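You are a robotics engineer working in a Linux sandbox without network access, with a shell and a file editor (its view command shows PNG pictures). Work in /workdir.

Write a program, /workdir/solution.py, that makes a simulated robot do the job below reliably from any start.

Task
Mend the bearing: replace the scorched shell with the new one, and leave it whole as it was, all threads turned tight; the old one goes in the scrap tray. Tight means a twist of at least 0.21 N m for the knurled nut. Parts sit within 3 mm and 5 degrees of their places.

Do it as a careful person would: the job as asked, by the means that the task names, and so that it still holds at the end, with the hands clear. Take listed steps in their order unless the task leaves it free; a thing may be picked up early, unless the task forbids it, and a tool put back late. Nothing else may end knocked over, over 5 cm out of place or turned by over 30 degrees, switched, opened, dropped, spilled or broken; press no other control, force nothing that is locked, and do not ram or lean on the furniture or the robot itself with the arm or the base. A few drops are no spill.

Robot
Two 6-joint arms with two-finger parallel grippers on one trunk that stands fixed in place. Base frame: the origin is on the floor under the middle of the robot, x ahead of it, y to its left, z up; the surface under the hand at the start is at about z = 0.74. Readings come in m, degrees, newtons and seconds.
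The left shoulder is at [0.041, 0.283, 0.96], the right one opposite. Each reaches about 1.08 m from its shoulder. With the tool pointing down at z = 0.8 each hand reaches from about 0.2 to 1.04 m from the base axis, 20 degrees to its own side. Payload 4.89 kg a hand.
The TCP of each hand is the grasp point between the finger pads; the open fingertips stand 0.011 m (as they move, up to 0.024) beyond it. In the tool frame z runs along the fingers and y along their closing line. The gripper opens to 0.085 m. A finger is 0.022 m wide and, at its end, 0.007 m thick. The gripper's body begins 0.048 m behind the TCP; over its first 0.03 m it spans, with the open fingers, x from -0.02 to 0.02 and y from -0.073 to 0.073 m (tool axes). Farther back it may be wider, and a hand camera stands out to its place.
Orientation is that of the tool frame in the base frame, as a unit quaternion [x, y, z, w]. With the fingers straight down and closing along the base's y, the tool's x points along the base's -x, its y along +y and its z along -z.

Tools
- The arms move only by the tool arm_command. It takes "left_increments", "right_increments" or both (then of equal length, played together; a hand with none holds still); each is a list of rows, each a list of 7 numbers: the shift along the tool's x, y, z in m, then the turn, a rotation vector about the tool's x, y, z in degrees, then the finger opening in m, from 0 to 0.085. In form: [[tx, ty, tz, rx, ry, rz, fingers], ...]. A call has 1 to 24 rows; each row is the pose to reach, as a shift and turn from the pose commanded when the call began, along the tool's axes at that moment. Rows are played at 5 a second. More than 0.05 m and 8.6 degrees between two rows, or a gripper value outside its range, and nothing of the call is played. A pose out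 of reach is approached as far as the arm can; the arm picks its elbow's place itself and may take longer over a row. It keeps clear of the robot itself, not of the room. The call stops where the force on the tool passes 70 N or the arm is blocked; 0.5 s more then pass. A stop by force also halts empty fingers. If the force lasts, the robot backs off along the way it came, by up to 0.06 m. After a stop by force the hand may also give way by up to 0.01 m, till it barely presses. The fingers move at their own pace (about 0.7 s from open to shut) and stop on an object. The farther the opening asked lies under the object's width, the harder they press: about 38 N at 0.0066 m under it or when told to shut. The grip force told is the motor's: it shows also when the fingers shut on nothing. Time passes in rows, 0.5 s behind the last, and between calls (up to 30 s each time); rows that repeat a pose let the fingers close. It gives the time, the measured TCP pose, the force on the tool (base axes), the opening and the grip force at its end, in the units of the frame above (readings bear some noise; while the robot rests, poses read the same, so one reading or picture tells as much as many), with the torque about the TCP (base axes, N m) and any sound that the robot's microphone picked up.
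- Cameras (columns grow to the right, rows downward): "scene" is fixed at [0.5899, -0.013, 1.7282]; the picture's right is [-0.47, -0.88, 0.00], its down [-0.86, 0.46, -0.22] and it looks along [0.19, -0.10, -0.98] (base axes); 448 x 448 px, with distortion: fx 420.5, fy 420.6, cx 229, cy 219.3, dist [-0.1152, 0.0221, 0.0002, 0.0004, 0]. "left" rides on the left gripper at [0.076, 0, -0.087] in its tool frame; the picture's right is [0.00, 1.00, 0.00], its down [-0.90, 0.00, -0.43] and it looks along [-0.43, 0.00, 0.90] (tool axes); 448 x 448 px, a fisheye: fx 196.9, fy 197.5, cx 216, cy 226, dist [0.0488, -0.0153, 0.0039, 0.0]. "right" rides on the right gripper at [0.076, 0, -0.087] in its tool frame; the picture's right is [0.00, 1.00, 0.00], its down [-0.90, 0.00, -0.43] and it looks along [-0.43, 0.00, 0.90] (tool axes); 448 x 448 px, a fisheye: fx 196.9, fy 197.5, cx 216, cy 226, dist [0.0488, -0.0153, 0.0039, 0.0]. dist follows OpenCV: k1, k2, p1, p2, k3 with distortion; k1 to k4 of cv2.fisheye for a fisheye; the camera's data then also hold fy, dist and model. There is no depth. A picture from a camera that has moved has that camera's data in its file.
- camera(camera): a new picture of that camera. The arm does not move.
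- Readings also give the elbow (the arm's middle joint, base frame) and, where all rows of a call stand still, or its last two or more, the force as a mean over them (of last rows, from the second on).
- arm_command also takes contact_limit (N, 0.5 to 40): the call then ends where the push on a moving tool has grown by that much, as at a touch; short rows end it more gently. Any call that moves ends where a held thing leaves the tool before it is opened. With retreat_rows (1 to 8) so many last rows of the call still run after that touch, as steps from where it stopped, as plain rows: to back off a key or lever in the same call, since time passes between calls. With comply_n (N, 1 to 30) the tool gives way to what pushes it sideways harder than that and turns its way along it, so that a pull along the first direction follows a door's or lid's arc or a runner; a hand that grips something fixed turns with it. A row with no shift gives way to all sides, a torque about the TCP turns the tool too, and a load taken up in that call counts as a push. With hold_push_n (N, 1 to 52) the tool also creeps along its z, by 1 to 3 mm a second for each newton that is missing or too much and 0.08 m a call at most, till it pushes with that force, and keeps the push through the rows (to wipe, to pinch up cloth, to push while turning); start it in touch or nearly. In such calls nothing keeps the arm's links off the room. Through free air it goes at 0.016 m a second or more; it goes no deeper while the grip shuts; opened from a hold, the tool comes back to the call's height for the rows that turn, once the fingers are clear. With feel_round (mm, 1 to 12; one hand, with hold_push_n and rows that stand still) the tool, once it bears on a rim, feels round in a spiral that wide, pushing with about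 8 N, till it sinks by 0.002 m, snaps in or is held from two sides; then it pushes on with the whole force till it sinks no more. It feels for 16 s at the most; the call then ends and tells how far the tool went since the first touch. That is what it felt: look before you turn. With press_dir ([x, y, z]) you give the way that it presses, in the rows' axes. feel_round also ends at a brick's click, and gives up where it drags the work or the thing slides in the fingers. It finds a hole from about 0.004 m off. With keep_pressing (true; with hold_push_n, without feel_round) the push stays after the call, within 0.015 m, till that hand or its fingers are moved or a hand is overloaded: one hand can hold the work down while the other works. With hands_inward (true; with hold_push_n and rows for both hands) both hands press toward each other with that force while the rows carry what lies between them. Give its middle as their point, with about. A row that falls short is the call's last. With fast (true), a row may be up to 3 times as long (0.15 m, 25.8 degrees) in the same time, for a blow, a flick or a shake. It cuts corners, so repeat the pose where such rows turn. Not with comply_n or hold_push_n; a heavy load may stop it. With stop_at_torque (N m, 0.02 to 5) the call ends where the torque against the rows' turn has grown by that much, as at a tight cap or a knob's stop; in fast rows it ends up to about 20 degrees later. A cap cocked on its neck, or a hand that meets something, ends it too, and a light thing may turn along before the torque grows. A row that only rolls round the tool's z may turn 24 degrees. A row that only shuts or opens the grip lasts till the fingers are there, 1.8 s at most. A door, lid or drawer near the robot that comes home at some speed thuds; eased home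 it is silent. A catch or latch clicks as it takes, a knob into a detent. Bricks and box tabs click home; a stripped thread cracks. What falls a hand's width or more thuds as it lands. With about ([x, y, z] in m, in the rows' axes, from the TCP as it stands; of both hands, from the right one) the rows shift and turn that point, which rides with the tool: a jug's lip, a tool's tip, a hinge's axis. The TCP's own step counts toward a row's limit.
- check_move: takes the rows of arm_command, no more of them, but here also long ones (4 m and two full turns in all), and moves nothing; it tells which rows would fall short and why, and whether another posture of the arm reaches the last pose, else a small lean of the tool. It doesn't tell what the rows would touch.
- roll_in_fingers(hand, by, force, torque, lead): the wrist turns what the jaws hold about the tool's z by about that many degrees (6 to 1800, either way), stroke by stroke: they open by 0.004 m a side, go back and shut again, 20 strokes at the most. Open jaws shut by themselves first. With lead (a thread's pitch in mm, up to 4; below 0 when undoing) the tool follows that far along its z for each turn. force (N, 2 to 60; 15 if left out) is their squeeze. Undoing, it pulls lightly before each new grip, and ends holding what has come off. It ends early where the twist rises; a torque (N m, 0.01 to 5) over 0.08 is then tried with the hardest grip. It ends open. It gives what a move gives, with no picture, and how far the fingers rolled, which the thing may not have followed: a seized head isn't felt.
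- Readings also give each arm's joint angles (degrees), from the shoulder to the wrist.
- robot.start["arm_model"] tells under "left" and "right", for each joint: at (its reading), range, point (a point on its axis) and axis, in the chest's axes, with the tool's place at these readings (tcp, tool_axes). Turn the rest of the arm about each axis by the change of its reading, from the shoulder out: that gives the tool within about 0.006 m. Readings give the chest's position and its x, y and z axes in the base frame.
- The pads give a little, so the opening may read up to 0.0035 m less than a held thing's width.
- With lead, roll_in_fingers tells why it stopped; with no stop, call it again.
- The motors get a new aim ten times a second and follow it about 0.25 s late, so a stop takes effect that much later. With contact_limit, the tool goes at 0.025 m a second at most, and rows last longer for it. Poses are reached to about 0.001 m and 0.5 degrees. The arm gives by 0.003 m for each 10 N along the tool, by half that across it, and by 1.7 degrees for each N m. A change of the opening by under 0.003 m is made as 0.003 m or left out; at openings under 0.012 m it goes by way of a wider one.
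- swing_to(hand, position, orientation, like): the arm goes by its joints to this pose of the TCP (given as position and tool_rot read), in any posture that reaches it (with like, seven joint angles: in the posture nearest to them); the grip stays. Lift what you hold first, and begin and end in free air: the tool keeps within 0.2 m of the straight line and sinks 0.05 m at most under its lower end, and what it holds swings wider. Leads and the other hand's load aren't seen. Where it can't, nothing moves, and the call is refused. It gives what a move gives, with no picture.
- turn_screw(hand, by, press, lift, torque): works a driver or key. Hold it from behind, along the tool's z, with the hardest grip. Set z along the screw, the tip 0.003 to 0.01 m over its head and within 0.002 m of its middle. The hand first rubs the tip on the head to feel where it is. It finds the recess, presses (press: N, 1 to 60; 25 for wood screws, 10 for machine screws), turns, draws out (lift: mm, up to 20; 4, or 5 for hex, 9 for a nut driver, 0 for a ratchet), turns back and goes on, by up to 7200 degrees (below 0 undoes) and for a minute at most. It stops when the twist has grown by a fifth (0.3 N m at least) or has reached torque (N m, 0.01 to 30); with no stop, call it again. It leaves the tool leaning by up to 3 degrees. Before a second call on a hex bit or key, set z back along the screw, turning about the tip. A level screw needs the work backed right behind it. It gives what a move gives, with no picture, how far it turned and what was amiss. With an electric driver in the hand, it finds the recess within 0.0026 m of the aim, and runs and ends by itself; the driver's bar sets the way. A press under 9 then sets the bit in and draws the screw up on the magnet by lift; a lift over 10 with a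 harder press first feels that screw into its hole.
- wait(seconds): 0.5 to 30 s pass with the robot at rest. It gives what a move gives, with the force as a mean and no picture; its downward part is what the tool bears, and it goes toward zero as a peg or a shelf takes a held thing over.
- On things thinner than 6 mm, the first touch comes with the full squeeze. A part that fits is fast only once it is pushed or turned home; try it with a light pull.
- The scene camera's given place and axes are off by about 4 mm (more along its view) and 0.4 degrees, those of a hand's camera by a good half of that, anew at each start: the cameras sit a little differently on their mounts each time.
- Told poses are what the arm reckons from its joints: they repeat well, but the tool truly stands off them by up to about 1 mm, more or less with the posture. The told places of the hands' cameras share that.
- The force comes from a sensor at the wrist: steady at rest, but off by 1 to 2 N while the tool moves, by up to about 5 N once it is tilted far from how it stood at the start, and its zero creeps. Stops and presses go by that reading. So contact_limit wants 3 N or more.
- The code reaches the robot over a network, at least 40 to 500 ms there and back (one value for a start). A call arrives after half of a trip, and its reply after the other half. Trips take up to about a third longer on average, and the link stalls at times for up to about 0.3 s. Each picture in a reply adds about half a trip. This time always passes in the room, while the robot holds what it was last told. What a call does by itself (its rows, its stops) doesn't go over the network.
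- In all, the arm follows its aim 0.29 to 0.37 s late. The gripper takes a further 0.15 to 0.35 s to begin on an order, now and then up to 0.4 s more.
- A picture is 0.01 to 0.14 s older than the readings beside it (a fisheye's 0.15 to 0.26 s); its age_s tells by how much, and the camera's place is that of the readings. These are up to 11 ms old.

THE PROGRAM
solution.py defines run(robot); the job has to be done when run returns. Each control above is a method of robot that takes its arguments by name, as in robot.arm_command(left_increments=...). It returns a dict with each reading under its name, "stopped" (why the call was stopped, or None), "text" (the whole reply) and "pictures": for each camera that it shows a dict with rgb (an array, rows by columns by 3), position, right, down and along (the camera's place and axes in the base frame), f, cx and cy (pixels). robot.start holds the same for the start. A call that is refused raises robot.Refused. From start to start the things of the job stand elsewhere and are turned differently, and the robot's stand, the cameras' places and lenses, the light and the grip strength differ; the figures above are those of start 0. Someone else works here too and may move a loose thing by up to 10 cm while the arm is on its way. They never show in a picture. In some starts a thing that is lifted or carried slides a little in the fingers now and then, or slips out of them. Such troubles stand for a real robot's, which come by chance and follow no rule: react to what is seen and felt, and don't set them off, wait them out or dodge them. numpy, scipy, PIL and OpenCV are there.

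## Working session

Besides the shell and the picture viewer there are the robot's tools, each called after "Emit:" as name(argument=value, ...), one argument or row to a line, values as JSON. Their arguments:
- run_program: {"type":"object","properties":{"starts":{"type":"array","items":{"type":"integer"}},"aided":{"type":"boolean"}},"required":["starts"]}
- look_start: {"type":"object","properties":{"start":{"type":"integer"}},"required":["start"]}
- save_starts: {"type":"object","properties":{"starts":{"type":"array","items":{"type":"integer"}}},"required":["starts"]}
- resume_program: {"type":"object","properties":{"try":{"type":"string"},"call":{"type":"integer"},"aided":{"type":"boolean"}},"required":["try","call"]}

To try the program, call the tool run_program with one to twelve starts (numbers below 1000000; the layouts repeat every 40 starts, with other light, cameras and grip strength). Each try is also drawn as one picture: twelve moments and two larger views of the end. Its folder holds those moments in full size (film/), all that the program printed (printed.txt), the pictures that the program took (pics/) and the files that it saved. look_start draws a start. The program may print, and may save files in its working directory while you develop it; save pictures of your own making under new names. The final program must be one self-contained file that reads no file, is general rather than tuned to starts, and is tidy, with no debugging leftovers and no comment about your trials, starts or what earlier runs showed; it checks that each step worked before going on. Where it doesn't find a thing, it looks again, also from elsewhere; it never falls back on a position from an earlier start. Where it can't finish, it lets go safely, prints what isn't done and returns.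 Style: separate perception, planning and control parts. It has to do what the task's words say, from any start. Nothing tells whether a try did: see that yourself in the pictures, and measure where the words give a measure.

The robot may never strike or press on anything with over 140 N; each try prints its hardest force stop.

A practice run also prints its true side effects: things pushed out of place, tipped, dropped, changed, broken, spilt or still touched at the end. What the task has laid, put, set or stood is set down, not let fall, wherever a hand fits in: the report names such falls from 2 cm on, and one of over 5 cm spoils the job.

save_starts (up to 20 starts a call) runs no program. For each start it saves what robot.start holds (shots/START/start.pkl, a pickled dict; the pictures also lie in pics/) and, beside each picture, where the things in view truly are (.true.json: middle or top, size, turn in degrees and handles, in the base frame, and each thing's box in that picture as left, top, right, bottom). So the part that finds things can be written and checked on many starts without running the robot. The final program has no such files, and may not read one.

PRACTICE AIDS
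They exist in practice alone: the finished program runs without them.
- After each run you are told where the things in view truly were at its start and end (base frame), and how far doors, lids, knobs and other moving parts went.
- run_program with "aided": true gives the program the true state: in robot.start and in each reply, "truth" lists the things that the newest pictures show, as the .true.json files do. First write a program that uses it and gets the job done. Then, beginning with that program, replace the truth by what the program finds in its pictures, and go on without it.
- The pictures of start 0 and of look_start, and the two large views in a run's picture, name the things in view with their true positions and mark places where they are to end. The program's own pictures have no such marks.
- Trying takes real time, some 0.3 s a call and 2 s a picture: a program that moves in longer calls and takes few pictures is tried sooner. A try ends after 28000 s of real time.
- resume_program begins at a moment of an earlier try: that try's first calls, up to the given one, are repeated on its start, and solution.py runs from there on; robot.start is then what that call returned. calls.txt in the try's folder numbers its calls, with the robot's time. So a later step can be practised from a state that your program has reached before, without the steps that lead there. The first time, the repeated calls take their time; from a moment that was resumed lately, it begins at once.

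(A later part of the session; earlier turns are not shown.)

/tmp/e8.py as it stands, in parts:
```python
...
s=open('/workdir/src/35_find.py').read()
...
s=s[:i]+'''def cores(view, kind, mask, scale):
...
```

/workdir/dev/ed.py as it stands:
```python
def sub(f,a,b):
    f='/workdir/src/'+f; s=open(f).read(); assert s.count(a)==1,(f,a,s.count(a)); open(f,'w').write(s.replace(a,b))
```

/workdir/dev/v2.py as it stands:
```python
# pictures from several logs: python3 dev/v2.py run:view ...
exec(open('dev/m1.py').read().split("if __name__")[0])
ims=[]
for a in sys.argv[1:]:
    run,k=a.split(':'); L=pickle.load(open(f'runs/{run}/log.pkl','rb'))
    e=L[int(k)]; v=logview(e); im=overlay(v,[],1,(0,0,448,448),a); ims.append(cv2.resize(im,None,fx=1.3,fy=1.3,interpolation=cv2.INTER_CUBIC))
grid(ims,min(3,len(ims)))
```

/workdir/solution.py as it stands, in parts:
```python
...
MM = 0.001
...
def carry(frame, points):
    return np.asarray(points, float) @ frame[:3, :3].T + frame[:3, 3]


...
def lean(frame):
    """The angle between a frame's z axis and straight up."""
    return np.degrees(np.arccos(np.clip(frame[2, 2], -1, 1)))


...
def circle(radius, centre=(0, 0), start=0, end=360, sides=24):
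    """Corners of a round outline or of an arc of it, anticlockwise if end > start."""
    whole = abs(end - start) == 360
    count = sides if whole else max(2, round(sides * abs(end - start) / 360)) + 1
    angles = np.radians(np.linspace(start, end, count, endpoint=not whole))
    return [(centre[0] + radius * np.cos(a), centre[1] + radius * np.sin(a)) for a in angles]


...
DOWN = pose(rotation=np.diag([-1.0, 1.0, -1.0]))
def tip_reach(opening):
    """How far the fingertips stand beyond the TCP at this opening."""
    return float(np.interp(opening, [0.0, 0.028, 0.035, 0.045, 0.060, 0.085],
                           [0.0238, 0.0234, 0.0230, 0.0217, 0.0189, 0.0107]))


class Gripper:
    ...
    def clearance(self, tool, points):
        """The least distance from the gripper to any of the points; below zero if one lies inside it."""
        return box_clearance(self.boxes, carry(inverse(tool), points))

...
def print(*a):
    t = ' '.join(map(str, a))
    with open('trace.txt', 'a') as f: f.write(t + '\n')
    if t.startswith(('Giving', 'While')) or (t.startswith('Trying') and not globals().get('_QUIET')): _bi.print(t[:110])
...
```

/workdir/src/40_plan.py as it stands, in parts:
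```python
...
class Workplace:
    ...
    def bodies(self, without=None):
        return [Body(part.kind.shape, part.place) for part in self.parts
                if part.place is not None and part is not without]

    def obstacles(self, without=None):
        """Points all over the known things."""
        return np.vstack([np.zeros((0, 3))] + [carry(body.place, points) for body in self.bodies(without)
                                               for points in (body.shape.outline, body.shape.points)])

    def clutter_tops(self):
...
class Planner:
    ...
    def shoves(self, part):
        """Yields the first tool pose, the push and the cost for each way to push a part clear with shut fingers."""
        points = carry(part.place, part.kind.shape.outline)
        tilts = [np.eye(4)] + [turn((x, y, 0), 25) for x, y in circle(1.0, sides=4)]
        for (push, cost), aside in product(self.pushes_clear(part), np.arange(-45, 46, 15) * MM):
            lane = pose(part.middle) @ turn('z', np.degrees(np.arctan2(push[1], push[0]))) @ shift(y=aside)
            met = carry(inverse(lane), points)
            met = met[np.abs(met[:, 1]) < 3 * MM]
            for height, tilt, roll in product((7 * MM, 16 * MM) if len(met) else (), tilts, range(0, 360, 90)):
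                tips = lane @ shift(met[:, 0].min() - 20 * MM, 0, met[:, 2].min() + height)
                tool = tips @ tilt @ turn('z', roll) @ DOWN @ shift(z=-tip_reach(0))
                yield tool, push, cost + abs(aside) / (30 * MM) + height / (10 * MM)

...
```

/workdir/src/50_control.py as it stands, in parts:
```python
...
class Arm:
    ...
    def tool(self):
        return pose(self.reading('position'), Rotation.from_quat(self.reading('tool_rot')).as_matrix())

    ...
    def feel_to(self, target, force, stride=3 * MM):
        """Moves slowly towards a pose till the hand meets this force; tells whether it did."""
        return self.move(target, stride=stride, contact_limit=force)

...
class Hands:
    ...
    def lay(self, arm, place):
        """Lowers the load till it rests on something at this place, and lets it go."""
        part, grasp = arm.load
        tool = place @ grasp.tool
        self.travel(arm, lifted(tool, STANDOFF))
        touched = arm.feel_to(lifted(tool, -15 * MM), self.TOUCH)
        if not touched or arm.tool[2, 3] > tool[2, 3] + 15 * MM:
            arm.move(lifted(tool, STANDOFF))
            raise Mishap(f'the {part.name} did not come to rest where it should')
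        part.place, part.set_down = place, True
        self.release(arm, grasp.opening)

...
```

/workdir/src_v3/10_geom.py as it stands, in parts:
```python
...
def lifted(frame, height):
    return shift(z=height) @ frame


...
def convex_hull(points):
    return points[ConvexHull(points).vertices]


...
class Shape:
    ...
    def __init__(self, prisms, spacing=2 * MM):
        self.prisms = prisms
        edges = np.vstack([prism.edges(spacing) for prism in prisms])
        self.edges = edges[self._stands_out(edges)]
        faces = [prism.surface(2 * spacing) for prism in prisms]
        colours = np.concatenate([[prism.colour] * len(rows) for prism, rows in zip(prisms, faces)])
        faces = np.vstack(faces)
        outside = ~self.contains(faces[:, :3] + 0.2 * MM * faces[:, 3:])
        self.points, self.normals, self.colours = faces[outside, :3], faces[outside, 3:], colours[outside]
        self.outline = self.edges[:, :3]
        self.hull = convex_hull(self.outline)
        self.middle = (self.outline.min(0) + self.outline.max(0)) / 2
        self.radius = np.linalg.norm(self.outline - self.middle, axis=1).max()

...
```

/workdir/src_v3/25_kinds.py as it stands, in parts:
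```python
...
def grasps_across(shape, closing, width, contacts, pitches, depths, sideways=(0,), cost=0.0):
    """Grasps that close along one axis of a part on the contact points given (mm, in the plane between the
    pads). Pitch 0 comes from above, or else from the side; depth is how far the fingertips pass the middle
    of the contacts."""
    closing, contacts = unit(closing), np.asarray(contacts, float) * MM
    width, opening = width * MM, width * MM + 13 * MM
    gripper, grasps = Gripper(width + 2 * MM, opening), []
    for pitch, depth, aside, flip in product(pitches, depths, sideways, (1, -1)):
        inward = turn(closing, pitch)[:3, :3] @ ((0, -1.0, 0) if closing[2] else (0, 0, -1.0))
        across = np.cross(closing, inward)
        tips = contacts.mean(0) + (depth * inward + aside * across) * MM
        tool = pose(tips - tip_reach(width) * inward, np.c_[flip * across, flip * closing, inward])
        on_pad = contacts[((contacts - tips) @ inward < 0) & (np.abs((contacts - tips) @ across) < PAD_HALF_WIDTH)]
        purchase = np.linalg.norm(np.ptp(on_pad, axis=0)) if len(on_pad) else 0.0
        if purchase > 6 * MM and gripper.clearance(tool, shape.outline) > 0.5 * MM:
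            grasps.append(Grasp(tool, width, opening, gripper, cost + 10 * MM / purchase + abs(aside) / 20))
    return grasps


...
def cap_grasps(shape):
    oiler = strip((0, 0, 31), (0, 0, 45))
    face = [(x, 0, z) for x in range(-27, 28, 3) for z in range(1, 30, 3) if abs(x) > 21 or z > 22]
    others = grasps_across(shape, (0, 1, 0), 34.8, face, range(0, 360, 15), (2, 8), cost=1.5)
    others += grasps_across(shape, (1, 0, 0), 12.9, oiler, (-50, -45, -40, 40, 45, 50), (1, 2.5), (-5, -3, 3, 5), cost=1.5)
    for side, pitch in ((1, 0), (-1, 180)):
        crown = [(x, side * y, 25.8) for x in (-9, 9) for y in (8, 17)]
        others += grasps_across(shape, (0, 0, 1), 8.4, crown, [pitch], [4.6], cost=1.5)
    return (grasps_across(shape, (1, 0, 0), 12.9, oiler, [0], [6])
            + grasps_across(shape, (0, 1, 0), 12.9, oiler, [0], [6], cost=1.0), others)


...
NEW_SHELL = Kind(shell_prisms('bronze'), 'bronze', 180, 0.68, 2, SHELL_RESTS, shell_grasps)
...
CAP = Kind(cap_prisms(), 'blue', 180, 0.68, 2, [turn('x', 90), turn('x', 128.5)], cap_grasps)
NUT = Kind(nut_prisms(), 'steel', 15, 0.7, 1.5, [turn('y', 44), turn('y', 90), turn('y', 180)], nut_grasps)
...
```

```bash
cd /workdir; grep -v "joint fit\|  view\|cap None" runs/018_start26/trace.txt | grep -A3 "sighting\|contact\|Trying\|transfer" | grep "sighting\|contact\|Trying\|transfer\|w[1-9]\.[0-9] g\|w0.. g.*reach" | cut -c1-170 | tail -50; echo '{"run":"014_start31","view":44,"step":8,"last":11}' > dev/resume.json
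```

```text
  sighting cap 0.50F mid [879.6, 23.7, 758.6] h122 l107 ['[0.877, 0.022, 0.759] y-57 t119'] next ['0.37'] (4.0s)
  sighting cap 0.70F mid [877.0, 22.5, 758.5] h123 l118 ['[0.877, 0.022, 0.759] y-57 t119'] next ['0.54'] (5.7s)
    #10 932.2 l n9 [832.4 83.5 788.3] h150.1 l0.0 j6 164 F[0.2, 0.7, -0.3] Mz0.05 w0.0 g27 {'contact': 5.0}  
    #11 935.9 l n14 [856.1 70.3 791.3] h150.1 l0.1 j6 165 F[-2.8, 5.3, 4.8] Mz0.04 w0.0 g27 {'contact': 15.0}  
    #12 939.6 l n14 [880.1 56.6 789.5] h150.0 l0.1 j6 165 F[-1.5, 4.7, 3.7] Mz0.00 w0.0 g27 {'contact': 15.0}  
Trying again: there was no way to take the cap where it lay.
  sighting cap 0.74L mid [878.7, -3.3, 757.7] h103 l90 ['[0.879, -0.004, 0.758] y-77 t90'] next ['0.57'] (1.7s)
  sighting cap 0.76L mid [878.9, -3.3, 757.7] h103 l90 ['[0.879, -0.004, 0.758] y-77 t90'] next ['0.62'] (3.3s)
    #24 974.8 l n10 [852.3 63.5 787.3] h59.9 l0.3 j6 75 F[-0.2, 0.5, 0.3] Mz0.04 w0.0 g29 {'contact': 5.0}  
    #25 978.5 l n14 [876.8 51.5 790.1] h59.9 l0.1 j6 76 F[-1.5, 4.8, 6.7] Mz0.00 w0.0 g29 {'contact': 15.0}  
    #26 980.5 l n14 [882.8 48.2 790.4] h59.9 l0.3 j6 76 F[0.2, 0.7, -0.6] Mz0.03 w0.0 g29 {'contact': 15.0} stopped in row 6 (left hand): CONTACT; the commanded p 
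Trying again: there was no way to take the cap where it lay.
  sighting cap 0.65L mid [880.0, -16.2, 757.7] h89 l90 ['[0.881, -0.016, 0.758] y-91 t90'] next ['0.55'] (4.5s)
  sighting cap 0.66L mid [880.0, -16.2, 757.7] h89 l90 ['[0.881, -0.016, 0.758] y-91 t90'] next ['0.59'] (5.7s)
    #39 1023.4 l n10 [844.5 -88.5 782.2] h119.9 l25.1 j6 148 F[-0.3, 1.1, 0.8] Mz-0.02 w0.0 g29 {'contact': 5.0}  
    #40 1027.1 l n14 [868.7 -74.6 782.6] h119.9 l25.1 j6 146 F[-0.7, 0.4, 0.9] Mz-0.01 w0.0 g29 {'contact': 15.0}  
    #41 1030.9 l n14 [891.0 -62.3 783.7] h119.9 l25.2 j6 144 F[-3.8, -1.3, 4.9] Mz-0.01 w0.0 g29 {'contact': 15.0}  
Trying again: there was no way to take the cap where it lay.
  sighting cap 0.71L mid [892.1, 1.0, 757.7] h126 l90 ['[0.893, 0.001, 0.758] y-54 t90'] next ['0.44'] (1.7s)
  sighting cap 0.77L mid [892.1, 1.0, 757.7] h126 l90 ['[0.893, 0.001, 0.758] y-54 t90'] next ['0.56'] (3.1s)
    #55 1067.7 l n10 [873.1 -62.4 781.5] h120.3 l24.9 j6 146 F[-0.3, 1.3, 0.3] Mz-0.01 w0.0 g26 {'contact': 5.0}  
    #56 1071.4 l n14 [896.3 -48.8 781.8] h119.8 l24.9 j6 144 F[-1.7, 0.6, 0.9] Mz-0.07 w0.0 g26 {'contact': 15.0}  
    #57 1075.2 l n14 [920.9 -34.5 781.8] h119.8 l24.8 j6 142 F[-0.2, 1.1, 0.2] Mz-0.07 w0.0 g26 {'contact': 15.0}  
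Trying again: there was no way to take the cap where it lay.
  sighting cap 0.59L mid [901.7, 16.1, 757.7] h158 l90 ['[0.902, 0.016, 0.758] y-21 t90'] next ['0.34'] (4.1s)
  sighting cap 0.70L mid [901.7, 16.3, 757.7] h159 l90 ['[0.902, 0.016, 0.758] y-21 t90'] next ['0.47'] (2.7s)
    #69 1110.2 l n9 [903.0 -34.9 772.8] h120.0 l25.1 j6 143 F[0.1, 0.9, 0.2] Mz0.00 w0.0 g29 {'contact': 5.0}  
    #70 1114.2 l n14 [927.5 -21.1 772.9] h120.0 l25.1 j6 141 F[0.2, 0.6, 0.1] Mz-0.06 w0.0 g29 {'contact': 15.0}  
    #71 1116.3 l n14 [934.3 -14.6 772.6] h120.0 l24.9 j6 141 F[-0.3, 0.9, 0.1] Mz-0.04 w0.0 g29 {'contact': 15.0}  [('left hand out of reach, approached as far as the arm
Trying again: there was no way to take the cap where it lay.
  sighting cap 0.79L mid [903.8, 24.3, 757.7] h-179 l90 ['[0.904, 0.024, 0.758] y0 t90'] next ['0.56'] (1.5s)
  sighting cap 0.79L mid [903.8, 24.4, 757.7] h-179 l90 ['[0.904, 0.024, 0.758] y0 t90'] next ['0.53'] (2.8s)
  transfer left cap cost 2.6 w13 take [903.5 52.7 774.7] h90.6 l45.0 put [674.6 -54.5 740.3] h90.0 l0.0 (1.3s)
    #83 1140.4 l n9 [903.6 55.5 777.2] h90.8 l44.8 j6 96 F[-0.6, 1.1, -1.8] Mz0.02 w26.0 g0 {'contact': 5.0} stopped in row 9 (left hand): CONTACT; the commanded p 
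    #85 1143.8 l n9 [903.1 55.3 818.4] h90.5 l45.0 j6 97 F[0.2, 0.1, -1.5] Mz-0.05 w4.0 g0  stopped in row 5 (left hand): the held thing left the tool; the commanded pose
Trying again: the cap slipped out of the fingers.
    #86 1145.0 l n1 [903.3 55.3 856.9] h90.6 l45.0 j6 97 F[-0.7, 0.3, -1.7] Mz0.04 w4.0 g0   
  sighting cap 0.74L mid [902.4, 30.8, 757.7] h-180 l90 ['[0.903, 0.031, 0.758] y0 t90'] next ['0.48'] (1.8s)
  sighting cap 0.69L mid [902.2, 30.7, 757.7] h180 l90 ['[0.903, 0.031, 0.758] y0 t90'] next ['0.46'] (3.3s)
  transfer left cap cost 2.6 w13 take [902.3 63.2 770.5] h-90.0 l45.0 put [674.6 -54.5 740.3] h90.0 l0.0 (1.3s)
    #97 1174.9 l n9 [901.9 63.2 770.3] h-90.1 l45.2 j6 -85 F[-0.6, 1.6, -1.1] Mz0.07 w26.0 g0 {'contact': 5.0}  
    #102 1190.4 l n21 [662.1 -54.5 801.6] h179.9 l45.0 j6 -153 F[0.8, 1.8, -2.8] Mz-0.09 w12.8 g30 {'contact': 5.0} stopped in row 16 (left hand): CONTACT; the commanded 
  sighting cap 0.88L mid [693.7, -53.9, 762.8] h90 l0 ['[0.694, -0.054, 0.762] y-90 t0'] next [] (1.7s)
  transfer left cap cost 0.8 w13 take [693.7 -53.9 795.9] h-179.8 l0.0 put [809.6 -9.5 786.3] h90.2 l0.1 (0.1s)
    #109 1204.0 l n9 [693.7 -54.2 795.9] h-179.7 l0.1 j6 -153 F[-0.4, 0.7, 0.3] Mz0.02 w25.6 g0 {'contact': 5.0}  
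    #118 1219.7 l n14 [810.2 -9.7 865.1] h-179.7 l0.2 j6 -159 F[0.1, 1.6, -5.2] Mz0.03 w12.8 g26 {'contact': 9.0}  
    #119 1223.9 l n14 [810.3 -10.0 841.9] h-179.7 l0.2 j6 -159 F[-0.3, 0.7, -1.8] Mz0.01 w12.8 g26 {'contact': 9.0} stopped in row 14 (left hand): CONTACT; the commanded 
  sighting cap 0.79S mid [810.5, -10.1, 809.5] h90 l1 ['[0.811, -0.01, 0.808] y-90 t0'] next [] (4.4s)
```

Emit:
resume_program(
  try="014_start31",
  call=413,
  aided=true,
)

```text
start 31: the program ran to its end; ended at 1364 s after 146 calls; force stops 0; side effects: none; picture: runs/019_start31/film.png
truly, at the start (base frame, m): new shell middle [0.737, -0.091, 0.762], turned 95.0 degrees; bearing cap middle [0.81, -0.01, 0.808], turned -90.0 degrees; knurled nut middle [0.81, 0.032, 0.824], turned -90.0 degrees; knurled nut middle [0.81, -0.052, 0.824], turned -90.0 degrees; scorched shell middle [0.81, -0.01, 0.8], turned -90.0 degrees; scrap tray top [0.78, 0.175, 0.744], turned -90.0 degrees; parts board middle [0.722, -0.135, 0.747], turned -108.0 degrees
truly, at the end (base frame, m): new shell middle [0.81, -0.01, 0.8], turned 90.0 degrees; bearing cap middle [0.81, -0.01, 0.808], turned -90.0 degrees; knurled nut middle [0.81, 0.032, 0.824], turned 16.0 degrees; knurled nut middle [0.81, -0.052, 0.824], turned -127.0 degrees; scorched shell middle [0.781, 0.175, 0.758], turned -90.0 degrees; scrap tray top [0.78, 0.175, 0.744], turned -90.0 degrees
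```

```bash
cd /workdir; cat > /tmp/e.py <<'EOF'
exec(open('dev/ed.py').read())
sub('25_kinds.py','''    others += grasps_across(shape, (1, 0, 0), 12.9, oiler, (-50, -45, -40, 40, 45, 50), (1, 2.5), (-5, -3, 3, 5), cost=1.5)
    for side, pitch in ((1, 0), (-1, 180)):
        crown = [(x, side * y, 25.8) for x in (-9, 9) for y in (8, 17)]
        others += grasps_across(shape, (0, 0, 1), 8.4, crown, [pitch], [4.6], cost=1.5)
''','''    others += grasps_across(shape, (1, 0, 0), 12.9, oiler, (-50, -45, -40, 40, 45, 50), (1, 2.5), (-5, -3, 3, 5), 1.5)
    for side, pitch in ((1, 0), (-1, 180)):
        crown = [(x, side * y, 25.8) for x in (-9, 9) for y in (8, 17)]
        wing_top = [(side * 42 + x, y, 15) for x, y in circle(10, sides=8)]
        wing_side = [(side * x, 0, z) for x in (40, 42) for z in range(3, 28, 4)]
        others += grasps_across(shape, (0, 0, 1), 8.4, crown, [pitch], [4.6], cost=1.5)
        others += grasps_across(shape, (0, 0, 1), 30.0, wing_top, range(0, 360, 15), [7], cost=4.0)
        others += grasps_across(shape, (0, 1, 0), 27.6, wing_side, range(0, 360, 15), [7], cost=4.0)
''')
sub('40_plan.py','cost + abs(aside) / (30 * MM) + height / (10 * MM)','cost + abs(aside) / (15 * MM) + height / (5 * MM)')
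EOF
python3 /tmp/e.py; echo '{"run":"014_start26","view":43,"step":6,"last":7}' > dev/resume.json; dev/mk.sh dev/resume.py; python3 -c "
import solution as s, collections
print(collections.Counter(round(g.width*1000,1) for g in s.CAP.grasps))"; grep "transfer.*cost\|Trying" runs/019_start31/trace.txt | cut -c1-150
```

```text
import 5.0s
2149 solution.py
Counter({12.9: 100, 30.0: 60, 27.6: 28, 34.8: 26, 8.4: 4})
  transfer left second nut cost 1.7 w28 take [725.2 11.3 765.5] h-167.0 l46.0 put [713.3 35.6 753.7] h90.0 l90.0 (10.0s)
  transfer left second nut cost 1.6 w28 take [684.9 38.7 766.0] h-2.3 l45.0 put [704.8 50.6 739.9] h-60.0 l0.0 (4.9s)
  transfer left second nut cost 0.8 w28 take [704.8 51.2 766.8] h-101.0 l0.0 put [809.9 32.6 823.4] h-75.2 l0.1 (2.5s)
  transfer left scorched shell cost 0.6 w45 take [780.8 175.3 785.5] h-90.3 l0.0 put [780.2 178.3 743.9] h89.9 l0.0 (1.1s)
```

Emit:
resume_program(
  try="014_start26",
  call=336,
  aided=true,
)

```text
start 26: the program crashed; ended at 1080 s after 89 calls; force stops 0; side effects: bar cap is still touched; picture: runs/020_start26/film.png
truly, at the start (base frame, m): new shell middle [0.754, -0.252, 0.761], turned 107.0 degrees; bearing cap middle [0.81, -0.01, 0.808], turned -90.0 degrees; knurled nut middle [0.81, 0.032, 0.824], turned -90.0 degrees; knurled nut middle [0.81, -0.052, 0.824], turned -90.0 degrees; scorched shell middle [0.81, -0.01, 0.8], turned -90.0 degrees; scrap tray top [0.78, 0.175, 0.744], turned -90.0 degrees; parts board middle [0.754, -0.172, 0.747], turned -103.0 degrees; scrap tray middle [0.78, 0.175, 0.756], turned -90.0 degrees
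truly, at the end (base frame, m): new shell middle [0.81, -0.01, 0.8], turned 90.0 degrees; bearing cap middle [0.675, -0.114, 0.791], turned -90.0 degrees; knurled nut middle [0.737, 0.092, 0.748], turned -3.0 degrees; knurled nut middle [0.705, 0.05, 0.748], turned 29.0 degrees; scorched shell middle [0.779, 0.179, 0.758], turned -92.0 degrees; scrap tray top [0.78, 0.179, 0.744], turned -92.0 degrees; parts board middle [0.754, -0.172, 0.747], turned -103.0 degrees; scrap tray middle [0.78, 0.179, 0.756], turned -92.0 degrees; leaflet middle [1.088, -0.032, 0.873], turned -104.0 degrees
Trying again: there was no way to take the cap where it lay.
Trying again: the cap did not come to rest where it should.
Trying again: the cap did not come to rest where it should.
Trying again: the cap did not come to rest where it should.
Trying again: the cap did not come to rest where it should.
Trying again: the cap did not come to rest where it should.
Trying again: the cap did not come to rest where it should.
Trying again: the cap did not come to rest where it should.
Trying again: the cap did not come to rest where it should.
Trying again: the cap did not come to rest where it should.
Traceback (most recent call last):
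  File "solution.py", line 2147, in run
    job.persist(step, *arguments); print('Done:', name)
    ~~~~~~~~~~~^^^^^^^^^^^^^^^^^^
  File "solution.py", line 1837, in persist
    raise Unfinished('it failed too often')
<run_path>.Unfinished: it failed too often
```

```bash
cd /workdir; grep -v "joint fit\|cap None" runs/020_start26/trace.txt | cut -c1-190 | sed -n 12,62p; python3 dev/v2.py 020_start26:3 020_start26:4 020_start26:-1
```

```text
    #12 939.0 l n14 [884.4 64.6 777.2] h59.8 l25.2 j6 66 F[-1.4, 1.5, 0.5] Mz0.02 w0.0 g27 {'contact': 15.0}  
    #13 940.1 l n1 [880.8 65.9 777.3] h59.8 l25.2 j6 66 F[-0.4, 0.2, -1.3] Mz0.03 w0.0 g27   
    #14 941.6 l n3 [891.2 82.3 817.9] h59.9 l25.1 j6 65 F[-0.3, -0.5, -1.4] Mz-0.02 w0.0 g27   
Trying again: there was no way to take the cap where it lay.
    #15 943.2 l n1 [890.5 82.1 845.2] h59.9 l25.0 j6 65 F[-0.6, 0.1, -1.6] Mz0.03 w0.0 g26   
    #16 945.9 l n9 [888.9 55.6 870.7] h120.1 l0.3 j6 135 F[0.2, 0.2, -0.7] Mz0.01 w84.8 g0   
  view 2 (#18) left
  sighting cap 0.70L mid [890.5, -9.5, 757.7] h104 l90 ['[0.891, -0.009, 0.758] y-76 t90'] next ['0.57'] (1.7s)
    #19 950.7 l n1 [870.4 25.3 870.0] h120.0 l0.3 j6 138 F[-0.1, 0.9, -0.5] Mz0.01 w84.8 g0   
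  view 3 (#21) left
  sighting cap 0.78L mid [890.5, -9.3, 757.7] h104 l90 ['[0.891, -0.009, 0.758] y-76 t90'] next ['0.62'] (3.4s)
  transfer left cap cost 4.4 w30 take [892.3 -47.8 773.4] h104.0 l15.0 put [934.1 174.3 757.7] h-120.0 l90.0 (0.2s)
    #22 964.0 l n3 [889.0 -37.0 862.7] h104.2 l14.8 j6 122 F[0.2, 1.0, -1.0] Mz-0.01 w84.8 g0   
    #23 965.9 l n2 [889.7 -36.4 817.1] h103.7 l14.9 j6 122 F[-0.2, 0.6, -0.5] Mz0.02 w42.8 g0   
    #24 968.9 l n10 [892.4 -47.8 773.5] h103.7 l14.9 j6 123 F[-0.7, 0.3, -0.2] Mz0.04 w42.8 g0 {'contact': 5.0}  
    #25 971.0 l n1 [892.5 -47.6 773.6] h104.0 l14.9 j6 123 F[-0.1, 0.5, -0.4] Mz-0.02 w30.0 g36   
    #26 974.0 l n10 [893.1 -47.8 868.3] h104.1 l15.4 j6 123 F[-0.1, -0.1, -6.4] Mz0.00 w30.0 g36   
    #27 978.3 l n15 [916.8 88.5 869.6] h-11.9 l5.7 j6 1 F[0.1, 0.5, -5.8] Mz0.00 w30.0 g36   
    #28 982.1 l n14 [940.0 215.3 869.6] h-119.6 l14.8 j6 -112 F[0.2, 0.2, -5.7] Mz0.04 w30.0 g36   
    #29 983.5 l n3 [940.2 214.9 818.5] h-120.1 l14.9 j6 -112 F[0.0, 0.7, -5.4] Mz0.02 w30.0 g36   
    #30 987.0 l n21 [940.2 214.9 788.9] h-120.2 l14.7 j6 -113 F[-0.5, 0.5, -4.0] Mz0.00 w30.0 g36 {'contact': 5.0} stopped in row 13 (left hand): CONTACT; the commanded  
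    #31 988.0 l n1 [940.2 215.0 817.3] h-120.2 l14.7 j6 -112 F[-0.1, 0.4, -5.3] Mz0.00 w30.0 g35   
Trying again: the cap did not come to rest where it should.
  view 4 (#33) left
    #34 991.9 l n1 [940.1 214.8 824.2] h-120.3 l14.9 j6 -112 F[-0.1, 0.6, -5.0] Mz0.01 w30.0 g35   
    #35 993.6 l n4 [906.6 163.4 823.1] h-90.2 l15.2 j6 -78 F[-0.4, 1.2, -5.2] Mz0.00 w30.0 g35   
    #36 994.8 l n1 [906.5 163.8 818.4] h-90.1 l15.1 j6 -78 F[0.2, 0.8, -5.2] Mz0.05 w30.0 g35   
    #37 998.2 l n21 [907.3 163.8 789.0] h-90.2 l14.9 j6 -78 F[0.1, 0.4, -2.9] Mz0.03 w30.0 g35 {'contact': 5.0} stopped in row 13 (left hand): CONTACT; the commanded  
    #38 999.5 l n1 [907.3 162.8 818.1] h-90.1 l15.1 j6 -78 F[0.1, 0.8, -5.5] Mz0.03 w30.0 g36   
Trying again: the cap did not come to rest where it should.
  view 5 (#40) left
    #41 1003.0 l n1 [906.7 163.6 822.9] h-90.1 l15.1 j6 -78 F[0.4, 1.4, -5.7] Mz0.05 w30.0 g36   
    #42 1004.2 l n1 [907.2 163.0 823.4] h-90.1 l15.1 j6 -78 F[0.2, 1.2, -5.6] Mz0.01 w30.0 g36   
    #43 1005.3 l n1 [907.0 163.5 818.8] h-90.1 l15.1 j6 -78 F[0.1, 1.3, -4.6] Mz0.03 w30.0 g36   
    #44 1008.8 l n21 [907.3 163.0 789.0] h-90.2 l14.8 j6 -78 F[-0.2, 1.8, -3.0] Mz0.01 w30.0 g35 {'contact': 5.0} stopped in row 13 (left hand): CONTACT; the commanded  
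    #45 1010.0 l n1 [906.6 163.0 818.2] h-90.1 l14.9 j6 -78 F[0.4, 1.2, -4.8] Mz0.05 w30.0 g36   
Trying again: the cap did not come to rest where it should.
  view 6 (#47) left
    #48 1013.6 l n1 [907.0 163.7 823.4] h-90.1 l14.9 j6 -78 F[0.2, 1.1, -5.3] Mz0.02 w30.0 g36   
    #49 1014.7 l n1 [907.0 163.8 823.5] h-90.1 l14.9 j6 -78 F[0.2, 1.0, -5.6] Mz0.02 w30.0 g36   
    #50 1015.8 l n1 [907.2 163.4 818.1] h-90.1 l14.9 j6 -78 F[0.0, 1.1, -4.7] Mz0.05 w30.0 g36   
    #51 1019.1 l n21 [907.3 163.7 789.1] h-90.1 l14.8 j6 -78 F[0.0, 1.7, -4.7] Mz0.03 w30.0 g36 {'contact': 5.0} stopped in row 13 (left hand): CONTACT; the commanded  
    #52 1020.3 l n1 [907.2 162.9 818.2] h-89.7 l15.0 j6 -77 F[0.1, 1.0, -4.8] Mz0.02 w30.0 g36   
Trying again: the cap did not come to rest where it should.
  view 7 (#54) left
    #55 1024.6 l n3 [906.5 163.4 869.4] h-89.7 l15.0 j6 -77 F[0.0, 0.6, -5.7] Mz0.02 w30.0 g36   
    #56 1027.8 l n12 [781.9 29.8 869.2] h3.7 l0.7 j6 22 F[0.0, 0.5, -5.6] Mz0.01 w30.0 g35   
    #57 1031.0 l n11 [667.0 -92.3 869.0] h90.0 l15.2 j6 117 F[0.0, 1.0, -5.5] Mz0.01 w30.0 g36   
    #58 1032.5 l n3 [667.3 -92.1 818.5] h90.0 l15.1 j6 117 F[0.0, 1.0, -5.9] Mz0.00 w30.0 g35   
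    #59 1035.6 l n21 [667.1 -92.3 792.4] h90.1 l14.7 j6 117 F[-0.6, 0.6, -5.6] Mz0.03 w30.0 g36 {'contact': 5.0} stopped in row 12 (left hand): CONTACT; the commanded  
    #60 1036.7 l n1 [667.1 -92.4 818.6] h90.0 l14.7 j6 117 F[-0.4, 0.5, -6.5] Mz0.00 w30.0 g36   
```

View /workdir/view/a.png

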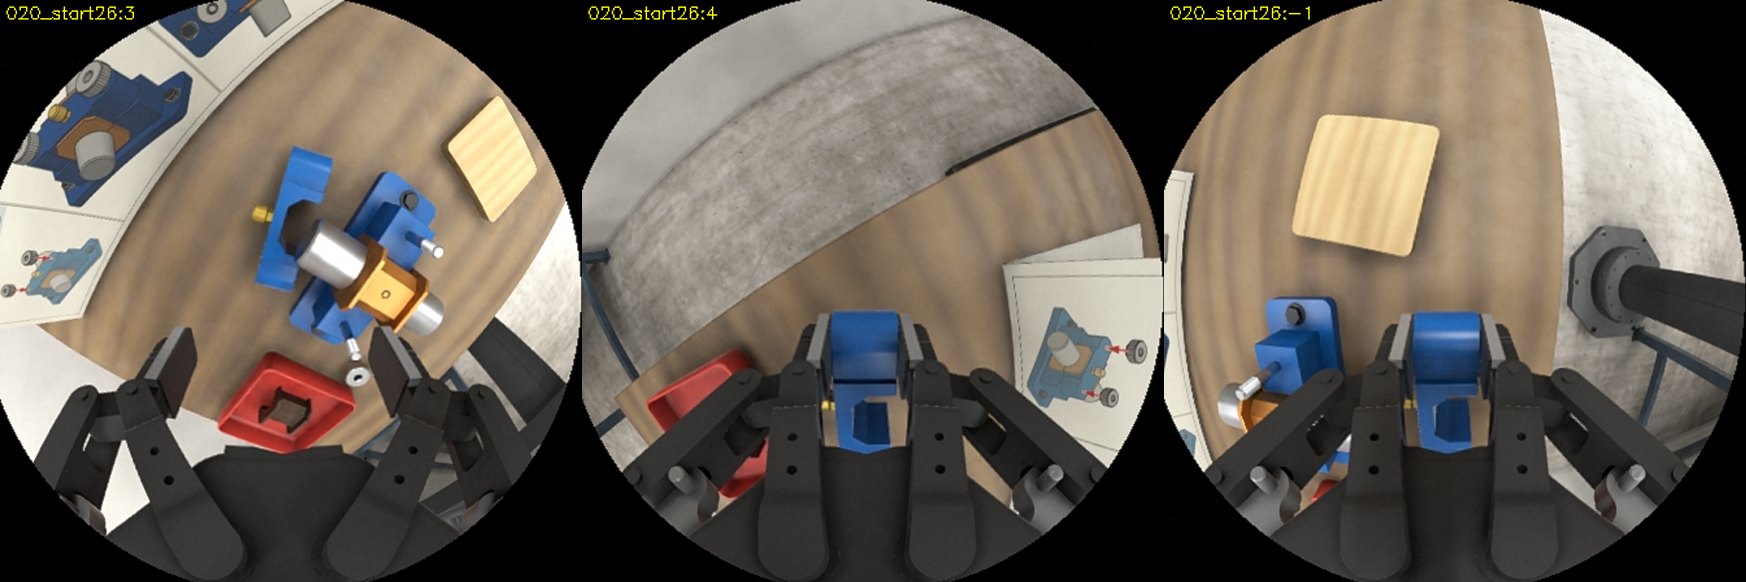

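```bash
cd /workdir; cat > /tmp/e.py <<'EOF'
exec(open('dev/ed.py').read())
sub('50_control.py','''        """Lowers the load till it rests on something at this place, and lets it go."""''','''        """Lowers the load till it rests on something at this place, and lets it go. A load that touches early
        may hang askew in the fingers, and is pressed level."""''')
sub('50_control.py','''        touched = arm.feel_to(lifted(tool, -15 * MM), self.TOUCH)
''','''        touched = arm.feel_to(lifted(tool, -15 * MM), self.TOUCH)
        if touched and arm.tool[2, 3] > tool[2, 3] + 6 * MM:
            touched = arm.feel_to(lifted(tool, -15 * MM), 2.5 * self.TOUCH, 2 * MM)
''')
EOF
python3 /tmp/e.py; dev/mk.sh dev/resume.py
```

```text
import 4.7s
2152 solution.py
```

Emit:
resume_program(
  try="014_start26",
  call=336,
  aided=true,
)

```text
start 26: the program ran to its end; ended at 1104 s after 80 calls; force stops 0; side effects: none; picture: runs/021_start26/film.png
truly, at the start (base frame, m): new shell middle [0.754, -0.252, 0.761], turned 107.0 degrees; bearing cap middle [0.81, -0.01, 0.808], turned -90.0 degrees; knurled nut middle [0.81, 0.032, 0.824], turned -90.0 degrees; knurled nut middle [0.81, -0.052, 0.824], turned -90.0 degrees; scorched shell middle [0.81, -0.01, 0.8], turned -90.0 degrees; scrap tray top [0.78, 0.175, 0.744], turned -90.0 degrees; parts board middle [0.754, -0.172, 0.747], turned -103.0 degrees; scrap tray middle [0.78, 0.175, 0.756], turned -90.0 degrees
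truly, at the end (base frame, m): new shell middle [0.81, -0.01, 0.8], turned 90.0 degrees; bearing cap middle [0.81, -0.01, 0.808], turned -90.0 degrees; knurled nut middle [0.737, 0.092, 0.748], turned -3.0 degrees; knurled nut middle [0.705, 0.05, 0.748], turned 29.0 degrees; scorched shell middle [0.779, 0.179, 0.758], turned -92.0 degrees; scrap tray top [0.78, 0.179, 0.744], turned -92.0 degrees
Trying again: there was no way to take the cap where it lay.
Trying again: the cap slipped out of the fingers.
Trying again: the cap slipped out of the fingers.
```

```bash
cd /workdir; grep -v "joint fit\|cap None\|  view" runs/021_start26/trace.txt | cut -c1-170 | sed -n 14,60p
```

```text
    #15 945.4 l n1 [891.0 82.3 844.9] h60.1 l25.0 j6 65 F[-0.4, 0.2, -0.9] Mz0.01 w0.0 g29   
    #16 948.1 l n9 [889.7 56.0 870.2] h119.9 l0.1 j6 135 F[0.3, 1.1, -1.2] Mz0.03 w85.2 g0   
  sighting cap 0.70L mid [889.9, -9.2, 757.7] h104 l90 ['[0.891, -0.009, 0.758] y-76 t90'] next ['0.57'] (1.9s)
    #19 953.2 l n1 [870.4 25.5 869.5] h119.7 l0.1 j6 137 F[0.3, 0.9, -0.9] Mz0.02 w85.2 g0   
  sighting cap 0.78L mid [889.9, -9.0, 757.7] h104 l90 ['[0.891, -0.009, 0.758] y-76 t90'] next ['0.62'] (3.6s)
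  transfer left cap cost 4.4 w30 take [891.9 -47.4 773.4] h104.1 l15.0 put [934.1 174.3 757.7] h-120.0 l90.0 (0.2s)
    #22 966.7 l n3 [888.4 -36.7 863.2] h104.2 l14.8 j6 123 F[-0.1, 0.1, -0.9] Mz0.00 w85.2 g0   
    #23 968.6 l n2 [889.0 -36.2 816.8] h104.2 l15.3 j6 122 F[-0.8, 0.0, -0.8] Mz0.05 w43.2 g0   
    #24 971.3 l n9 [891.9 -47.4 773.6] h104.2 l14.8 j6 123 F[-0.6, 0.1, -0.7] Mz0.04 w43.2 g0 {'contact': 5.0}  
    #25 973.4 l n1 [892.0 -47.2 773.9] h104.1 l14.8 j6 123 F[-0.6, -0.2, 2.0] Mz0.01 w30.0 g36   
    #26 976.6 l n10 [892.2 -47.5 869.7] h104.2 l15.2 j6 123 F[-0.1, 0.4, -6.3] Mz0.02 w30.0 g36   
    #27 980.6 l n15 [915.8 88.9 869.5] h-11.8 l5.9 j6 1 F[-0.1, 0.4, -5.8] Mz0.01 w30.0 g36   
    #28 984.3 l n14 [940.1 215.1 870.0] h-119.6 l15.0 j6 -112 F[0.0, 0.7, -5.4] Mz0.02 w30.0 g36   
    #29 985.8 l n3 [940.3 214.9 819.1] h-120.3 l14.9 j6 -113 F[0.0, 0.5, -5.0] Mz0.02 w30.0 g36   
    #30 989.4 l n21 [939.8 214.7 785.2] h-120.3 l14.8 j6 -113 F[-0.1, 0.9, -4.4] Mz0.00 w30.0 g35 {'contact': 5.0} stopped in row 14 (left hand): CONTACT; the commanded  
    #31 992.2 l n14 [940.3 215.5 774.2] h-119.8 l14.7 j6 -112 F[0.4, 1.1, -0.8] Mz0.04 w30.0 g35 {'contact': 12.5} stopped in row 10 (left hand): CONTACT; the commanded  
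    #32 993.8 l n1 [939.2 214.9 773.9] h-119.9 l15.2 j6 -112 F[0.3, 0.9, 0.4] Mz0.01 w42.8 g0   
    #33 995.5 l n4 [933.7 204.1 817.9] h-119.9 l15.2 j6 -112 F[-0.3, 0.8, -0.2] Mz0.00 w42.8 g0   
    #34 997.7 l n3 [894.5 150.7 870.2] h-120.0 l0.3 j6 -111 F[-0.4, 0.8, -0.7] Mz0.00 w85.2 g0   
  sighting cap 0.87L mid [914.1, 185.9, 757.7] h-120 l90 ['[0.915, 0.186, 0.758] y60 t90'] next ['0.48'] (1.4s)
    #37 1004.3 l n12 [915.5 187.2 869.9] h-26.0 l0.2 j6 -19 F[0.0, 0.4, -0.8] Mz0.02 w85.2 g0   
    #38 1007.4 l n11 [934.3 220.4 870.3] h60.0 l0.2 j6 64 F[-0.6, 0.0, -0.3] Mz0.03 w85.2 g0   
  sighting cap 0.87L mid [914.5, 186.1, 757.7] h-120 l90 ['[0.915, 0.186, 0.758] y60 t90'] next ['0.48'] (2.5s)
  transfer left cap cost 2.7 w13 take [892.5 198.6 777.0] h150.3 l40.0 put [674.6 -54.5 740.3] h90.0 l0.0 (1.2s)
    #41 1017.0 l n13 [867.0 213.4 815.6] h150.6 l40.0 j6 156 F[-0.4, 1.1, -0.5] Mz-0.05 w85.2 g0   
    #42 1018.8 l n1 [867.0 213.0 811.5] h150.6 l39.9 j6 156 F[-0.5, 1.2, 0.0] Mz-0.04 w26.4 g0   
    #43 1021.6 l n9 [890.4 199.9 779.7] h150.6 l39.9 j6 157 F[-0.6, 1.0, -0.7] Mz-0.05 w26.4 g0 {'contact': 5.0} stopped in row 9 (left hand): CONTACT; the commanded p 
    #44 1023.8 l n1 [890.4 200.0 780.1] h150.6 l39.9 j6 157 F[-0.5, 1.5, -0.8] Mz-0.09 w11.6 g24   
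    #45 1025.0 l n5 [890.0 199.9 802.2] h150.6 l40.0 j6 157 F[-0.5, 0.9, -0.8] Mz-0.06 w4.0 g0  stopped in row 3 (left hand): the held thing left the tool; the commanded 
Trying again: the cap slipped out of the fingers.
    #46 1026.2 l n1 [890.0 200.1 834.8] h150.6 l39.9 j6 157 F[-0.4, 1.2, -1.7] Mz-0.07 w4.0 g0   
    #47 1028.9 l n6 [877.3 207.2 870.2] h150.1 l0.1 j6 156 F[-0.2, 1.1, -0.1] Mz0.02 w85.2 g0   
  sighting cap 0.83L mid [919.2, 183.2, 757.7] h-119 l90 ['[0.92, 0.183, 0.758] y61 t90'] next ['0.60'] (1.6s)
    #50 1036.4 l n16 [918.6 182.9 870.8] h30.0 l0.0 j6 37 F[-0.4, 0.5, -1.0] Mz0.02 w85.2 g0   
  sighting cap 0.76L mid [919.2, 183.3, 757.7] h-119 l90 ['[0.92, 0.183, 0.758] y61 t90'] next ['0.52'] (2.7s)
  transfer left cap cost 2.6 w13 take [895.8 196.3 775.8] h150.9 l40.0 put [674.6 -54.5 740.3] h90.0 l0.0 (1.2s)
    #53 1047.0 l n16 [871.0 211.0 815.9] h151.1 l40.0 j6 157 F[0.0, 1.5, -0.3] Mz-0.10 w85.2 g0   
    #54 1048.7 l n1 [871.2 210.4 810.3] h151.1 l40.0 j6 157 F[0.2, 1.3, -0.2] Mz-0.08 w26.0 g0   
    #55 1051.6 l n9 [894.9 196.9 777.3] h151.1 l40.0 j6 158 F[0.1, 1.2, -0.4] Mz-0.09 w26.0 g0 {'contact': 5.0} stopped in row 9 (left hand): CONTACT; the commanded p 
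    #56 1053.3 l n1 [894.8 197.1 777.5] h151.1 l40.0 j6 158 F[-0.1, 1.7, -0.6] Mz-0.14 w12.8 g24   
    #57 1055.1 l n5 [895.0 196.5 825.6] h151.1 l40.0 j6 158 F[-0.6, 1.4, -1.0] Mz-0.09 w5.6 g0  stopped in row 5 (left hand): the held thing left the tool; the commanded 
Trying again: the cap slipped out of the fingers.
    #58 1056.3 l n1 [895.2 196.6 859.5] h151.1 l40.0 j6 158 F[-0.2, 0.9, -1.0] Mz-0.06 w5.6 g0   
    #59 1058.4 l n6 [883.5 203.8 870.7] h149.7 l0.2 j6 155 F[-0.7, 0.8, -1.5] Mz0.00 w85.2 g0   
  sighting cap 0.82L mid [926.1, 178.9, 762.8] h61 l0 ['[0.926, 0.179, 0.762] y61 t0'] next ['0.30'] (1.4s)
  transfer left cap cost 0.8 w13 take [926.1 178.9 795.9] h151.4 l0.0 put [809.6 -9.5 786.3] h90.2 l0.1 (0.1s)
    #62 1063.8 l n2 [926.3 179.1 841.1] h151.3 l0.2 j6 158 F[-0.3, 0.5, -0.1] Mz0.01 w25.6 g0   
```

```bash
cd /workdir; for f in runs/01[2-9]_*/trace.txt runs/02*/trace.txt; do awk -v f=$f '/transfer .* cap cost/ && /w13/ && !/cost 0.8/ {print f; print; n=7; next} n>0 { n--; if ($0 ~ /contact|Trying|left the tool/) print substr($0,1,150) }' $f; done | cut -c1-150; python3 -c "
import solution as s, numpy as np
from solution import *
sh=CAP.shape
for g in CAP.grasps:
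    if abs(g.width-.0129)<1e-5 and g.cost>1.6 and g.tool[0,1]>0 and g.tool[1,2]>0:
        tips=carry(g.tool,(0,0,tip_reach(g.width)))*1000
        print(np.round(tips,1),'lean %.0f'%lean(g.tool@DOWN),'cost %.2f'%g.cost,'clear %.1f'%(g.gripper.clearance(g.tool,sh.outline)*1000))
"
```

```text
runs/018_start26/trace.txt
  transfer left cap cost 2.6 w13 take [903.5 52.7 774.7] h90.6 l45.0 put [674.6 -54.5 740.3] h90.0 l0.0 (1.3s)
    #83 1140.4 l n9 [903.6 55.5 777.2] h90.8 l44.8 j6 96 F[-0.6, 1.1, -1.8] Mz0.02 w26.0 g0 {'contact': 5.0} stopped in row 9 (left hand): CONTACT; th
    #85 1143.8 l n9 [903.1 55.3 818.4] h90.5 l45.0 j6 97 F[0.2, 0.1, -1.5] Mz-0.05 w4.0 g0  stopped in row 5 (left hand): the held thing left the tool
Trying again: the cap slipped out of the fingers.
runs/018_start26/trace.txt
  transfer left cap cost 2.6 w13 take [902.3 63.2 770.5] h-90.0 l45.0 put [674.6 -54.5 740.3] h90.0 l0.0 (1.3s)
    #97 1174.9 l n9 [901.9 63.2 770.3] h-90.1 l45.2 j6 -85 F[-0.6, 1.6, -1.1] Mz0.07 w26.0 g0 {'contact': 5.0}  
runs/021_start26/trace.txt
  transfer left cap cost 2.7 w13 take [892.5 198.6 777.0] h150.3 l40.0 put [674.6 -54.5 740.3] h90.0 l0.0 (1.2s)
    #43 1021.6 l n9 [890.4 199.9 779.7] h150.6 l39.9 j6 157 F[-0.6, 1.0, -0.7] Mz-0.05 w26.4 g0 {'contact': 5.0} stopped in row 9 (left hand): CONTACT
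    #45 1025.0 l n5 [890.0 199.9 802.2] h150.6 l40.0 j6 157 F[-0.5, 0.9, -0.8] Mz-0.06 w4.0 g0  stopped in row 3 (left hand): the held thing left the 
Trying again: the cap slipped out of the fingers.
runs/021_start26/trace.txt
  transfer left cap cost 2.6 w13 take [895.8 196.3 775.8] h150.9 l40.0 put [674.6 -54.5 740.3] h90.0 l0.0 (1.2s)
    #55 1051.6 l n9 [894.9 196.9 777.3] h151.1 l40.0 j6 158 F[0.1, 1.2, -0.4] Mz-0.09 w26.0 g0 {'contact': 5.0} stopped in row 9 (left hand): CONTACT;
    #57 1055.1 l n5 [895.0 196.5 825.6] h151.1 l40.0 j6 158 F[-0.6, 1.4, -1.0] Mz-0.09 w5.6 g0  stopped in row 5 (left hand): the held thing left the 
Trying again: the cap slipped out of the fingers.
```

```bash
cd /workdir; cat > /tmp/g.py <<'EOF'
exec(open('dev/base.py').read())
sh=CAP.shape; rest=CAP.rests[1]
print(np.round(rest,3))
for g in CAP.grasps:
    T=rest@g.tool
    if abs(g.width-.0129)<1e-5 and g.cost>1.6 and lean(T@DOWN)<56:
        tips=carry(g.tool,(0,0,tip_reach(g.width)))*1000
        print('tips',np.round(tips,1),'tcp',np.round((T[:3,3]-carry(rest,sh.middle)*(1,1,0))*1000,1),'lean %.0f'%lean(T@DOWN),'cost %.2f'%g.cost,'clear %.1f'%(g.gripper.clearance(g.tool,sh.outline)*1000),'%.1f'%(g.gripper.clearance(g.tool,sh.points)*1000),'low %.1f'%(carry(T,g.gripper.corners)[:,2].min()*1000), 'cam up' if T[2,0]>0 else 'cam down')
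EOF
python3 /tmp/g.py | grep -v "cam down"
```

```text
[[ 1.     0.     0.     0.   ]
 [ 0.     0.    -1.     0.022]
 [ 0.     1.     0.     0.017]
 [ 0.     0.     0.     1.   ]]
tips [ 0.  -4.  41.2] tcp [  0.  -33.9  31.5] lean 40 cost 2.97 clear 1.7 1.7 low 6.4 cam up
tips [ 0.  -2.7 39.7] tcp [  0.  -32.3  32.8] lean 40 cost 2.87 clear 1.7 1.4 low 7.7 cam up
tips [ 0.   1.2 35.1] tcp [  0.  -27.7  36.7] lean 40 cost 2.87 clear 1.2 -1.8 low 11.5 cam up
tips [ 0.   2.4 33.5] tcp [  0.  -26.2  37.9] lean 40 cost 2.97 clear 0.8 -2.4 low 12.8 cam up
tips [ 0.  -5.1 40.2] tcp [  0.  -32.9  30.4] lean 40 cost 2.70 clear 1.7 1.7 low 5.2 cam up
tips [ 0.  -3.8 38.7] tcp [  0.  -31.4  31.6] lean 40 cost 2.60 clear 1.7 0.6 low 6.5 cam up
tips [ 0.   0.  34.1] tcp [  0.  -26.8  35.5] lean 40 cost 2.60 clear 1.2 -2.9 low 10.4 cam up
tips [ 0.   1.3 32.6] tcp [  0.  -25.2  36.8] lean 40 cost 2.70 clear 0.8 -3.3 low 11.7 cam up
tips [ 0.  -4.2 40.8] tcp [  0.  -35.   29.9] lean 45 cost 2.97 clear 1.7 1.7 low 5.4 cam up
tips [ 0.  -2.8 39.4] tcp [  0.  -33.6  31.3] lean 45 cost 2.87 clear 1.7 1.7 low 6.8 cam up
tips [ 0.   1.4 35.2] tcp [  0.  -29.4  35.5] lean 45 cost 2.87 clear 1.7 -0.8 low 11.1 cam up
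tips [ 0.   2.8 33.8] tcp [  0.  -28.   36.9] lean 45 cost 2.97 clear 1.1 -2.1 low 12.5 cam up
tips [ 0.  -5.3 39.8] tcp [  0.  -34.   28.8] lean 45 cost 2.70 clear 1.7 1.7 low 4.3 cam up
tips [ 0.  -3.9 38.4] tcp [  0.  -32.6  30.2] lean 45 cost 2.60 clear 1.7 0.6 low 5.8 cam up
tips [ 0.   0.4 34.1] tcp [  0.  -28.3  34.5] lean 45 cost 2.60 clear 1.5 -2.3 low 10.0 cam up
tips [ 0.   1.8 32.7] tcp [  0.  -26.9  35.9] lean 45 cost 2.70 clear 0.9 -2.3 low 11.4 cam up
tips [ 0.  -4.5 40.4] tcp [  0.  -36.   28.1] lean 50 cost 2.97 clear 1.7 1.7 low 4.5 cam up
tips [ 0.  -2.9 39.2] tcp [  0.  -34.8  29.6] lean 50 cost 2.87 clear 1.7 1.7 low 6.1 cam up
tips [ 0.   1.7 35.3] tcp [  0.  -30.9  34.2] lean 50 cost 2.87 clear 1.7 0.0 low 10.6 cam up
tips [ 0.   3.2 34. ] tcp [  0.  -29.6  35.8] lean 50 cost 2.97 clear 1.7 -2.0 low 12.2 cam up
tips [ 0.  -5.4 39.3] tcp [  0.  -34.9  27.1] lean 50 cost 2.82 clear 1.7 1.7 low 3.6 cam up
tips [ 0.  -3.9 38. ] tcp [  0.  -33.6  28.7] lean 50 cost 2.72 clear 1.7 1.2 low 5.1 cam up
tips [ 0.   0.7 34.2] tcp [  0.  -29.7  33.3] lean 50 cost 2.72 clear 1.7 -1.3 low 9.7 cam up
tips [ 0.   2.2 32.9] tcp [  0.  -28.5  34.8] lean 50 cost 2.82 clear 1.5 -2.0 low 11.2 cam up
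```

```bash
cd /workdir; cat > /tmp/c.py <<'EOF'
exec(open('dev/base.py').read())
import collections
for k in (CAP,NUT,NEW_SHELL): print(len(k.seating), dict(collections.Counter(round(g.width*1000,1) for g in k.grasps)))
EOF
python3 /tmp/c.py; cat > /tmp/e.py <<'EOF'
exec(open('dev/ed.py').read())
sub('25_kinds.py','gripper.clearance(tool, shape.outline) > 0.5 * MM','gripper.clearance(tool, shape.samples) > 0.5 * MM')
sub('10_geom.py','''        self.hull = convex_hull(self.outline)
''','''        self.samples = np.vstack([self.outline, self.points])
        self.hull = convex_hull(self.outline)
''')
sub('40_plan.py','''        return np.vstack([np.zeros((0, 3))] + [carry(body.place, points) for body in self.bodies(without)
                                               for points in (body.shape.outline, body.shape.points)])
''','''        return np.vstack([np.zeros((0, 3))] + [carry(body.place, body.shape.samples) for body in self.bodies(without)])
''')
EOF
python3 /tmp/e.py; python3 /tmp/c.py; dev/mk.sh dev/resume.py
```

```text
4 {12.9: 100, 34.8: 26, 8.4: 4, 30.0: 60, 27.6: 28}
24 {28.0: 8304}
2 {44.9: 372, 40.0: 4, 49.6: 384}
4 {12.9: 52, 34.8: 26, 8.4: 4, 30.0: 60, 27.6: 28}
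24 {28.0: 8304}
2 {44.9: 372, 40.0: 4, 49.6: 380}
import 7.3s
2152 solution.py
```

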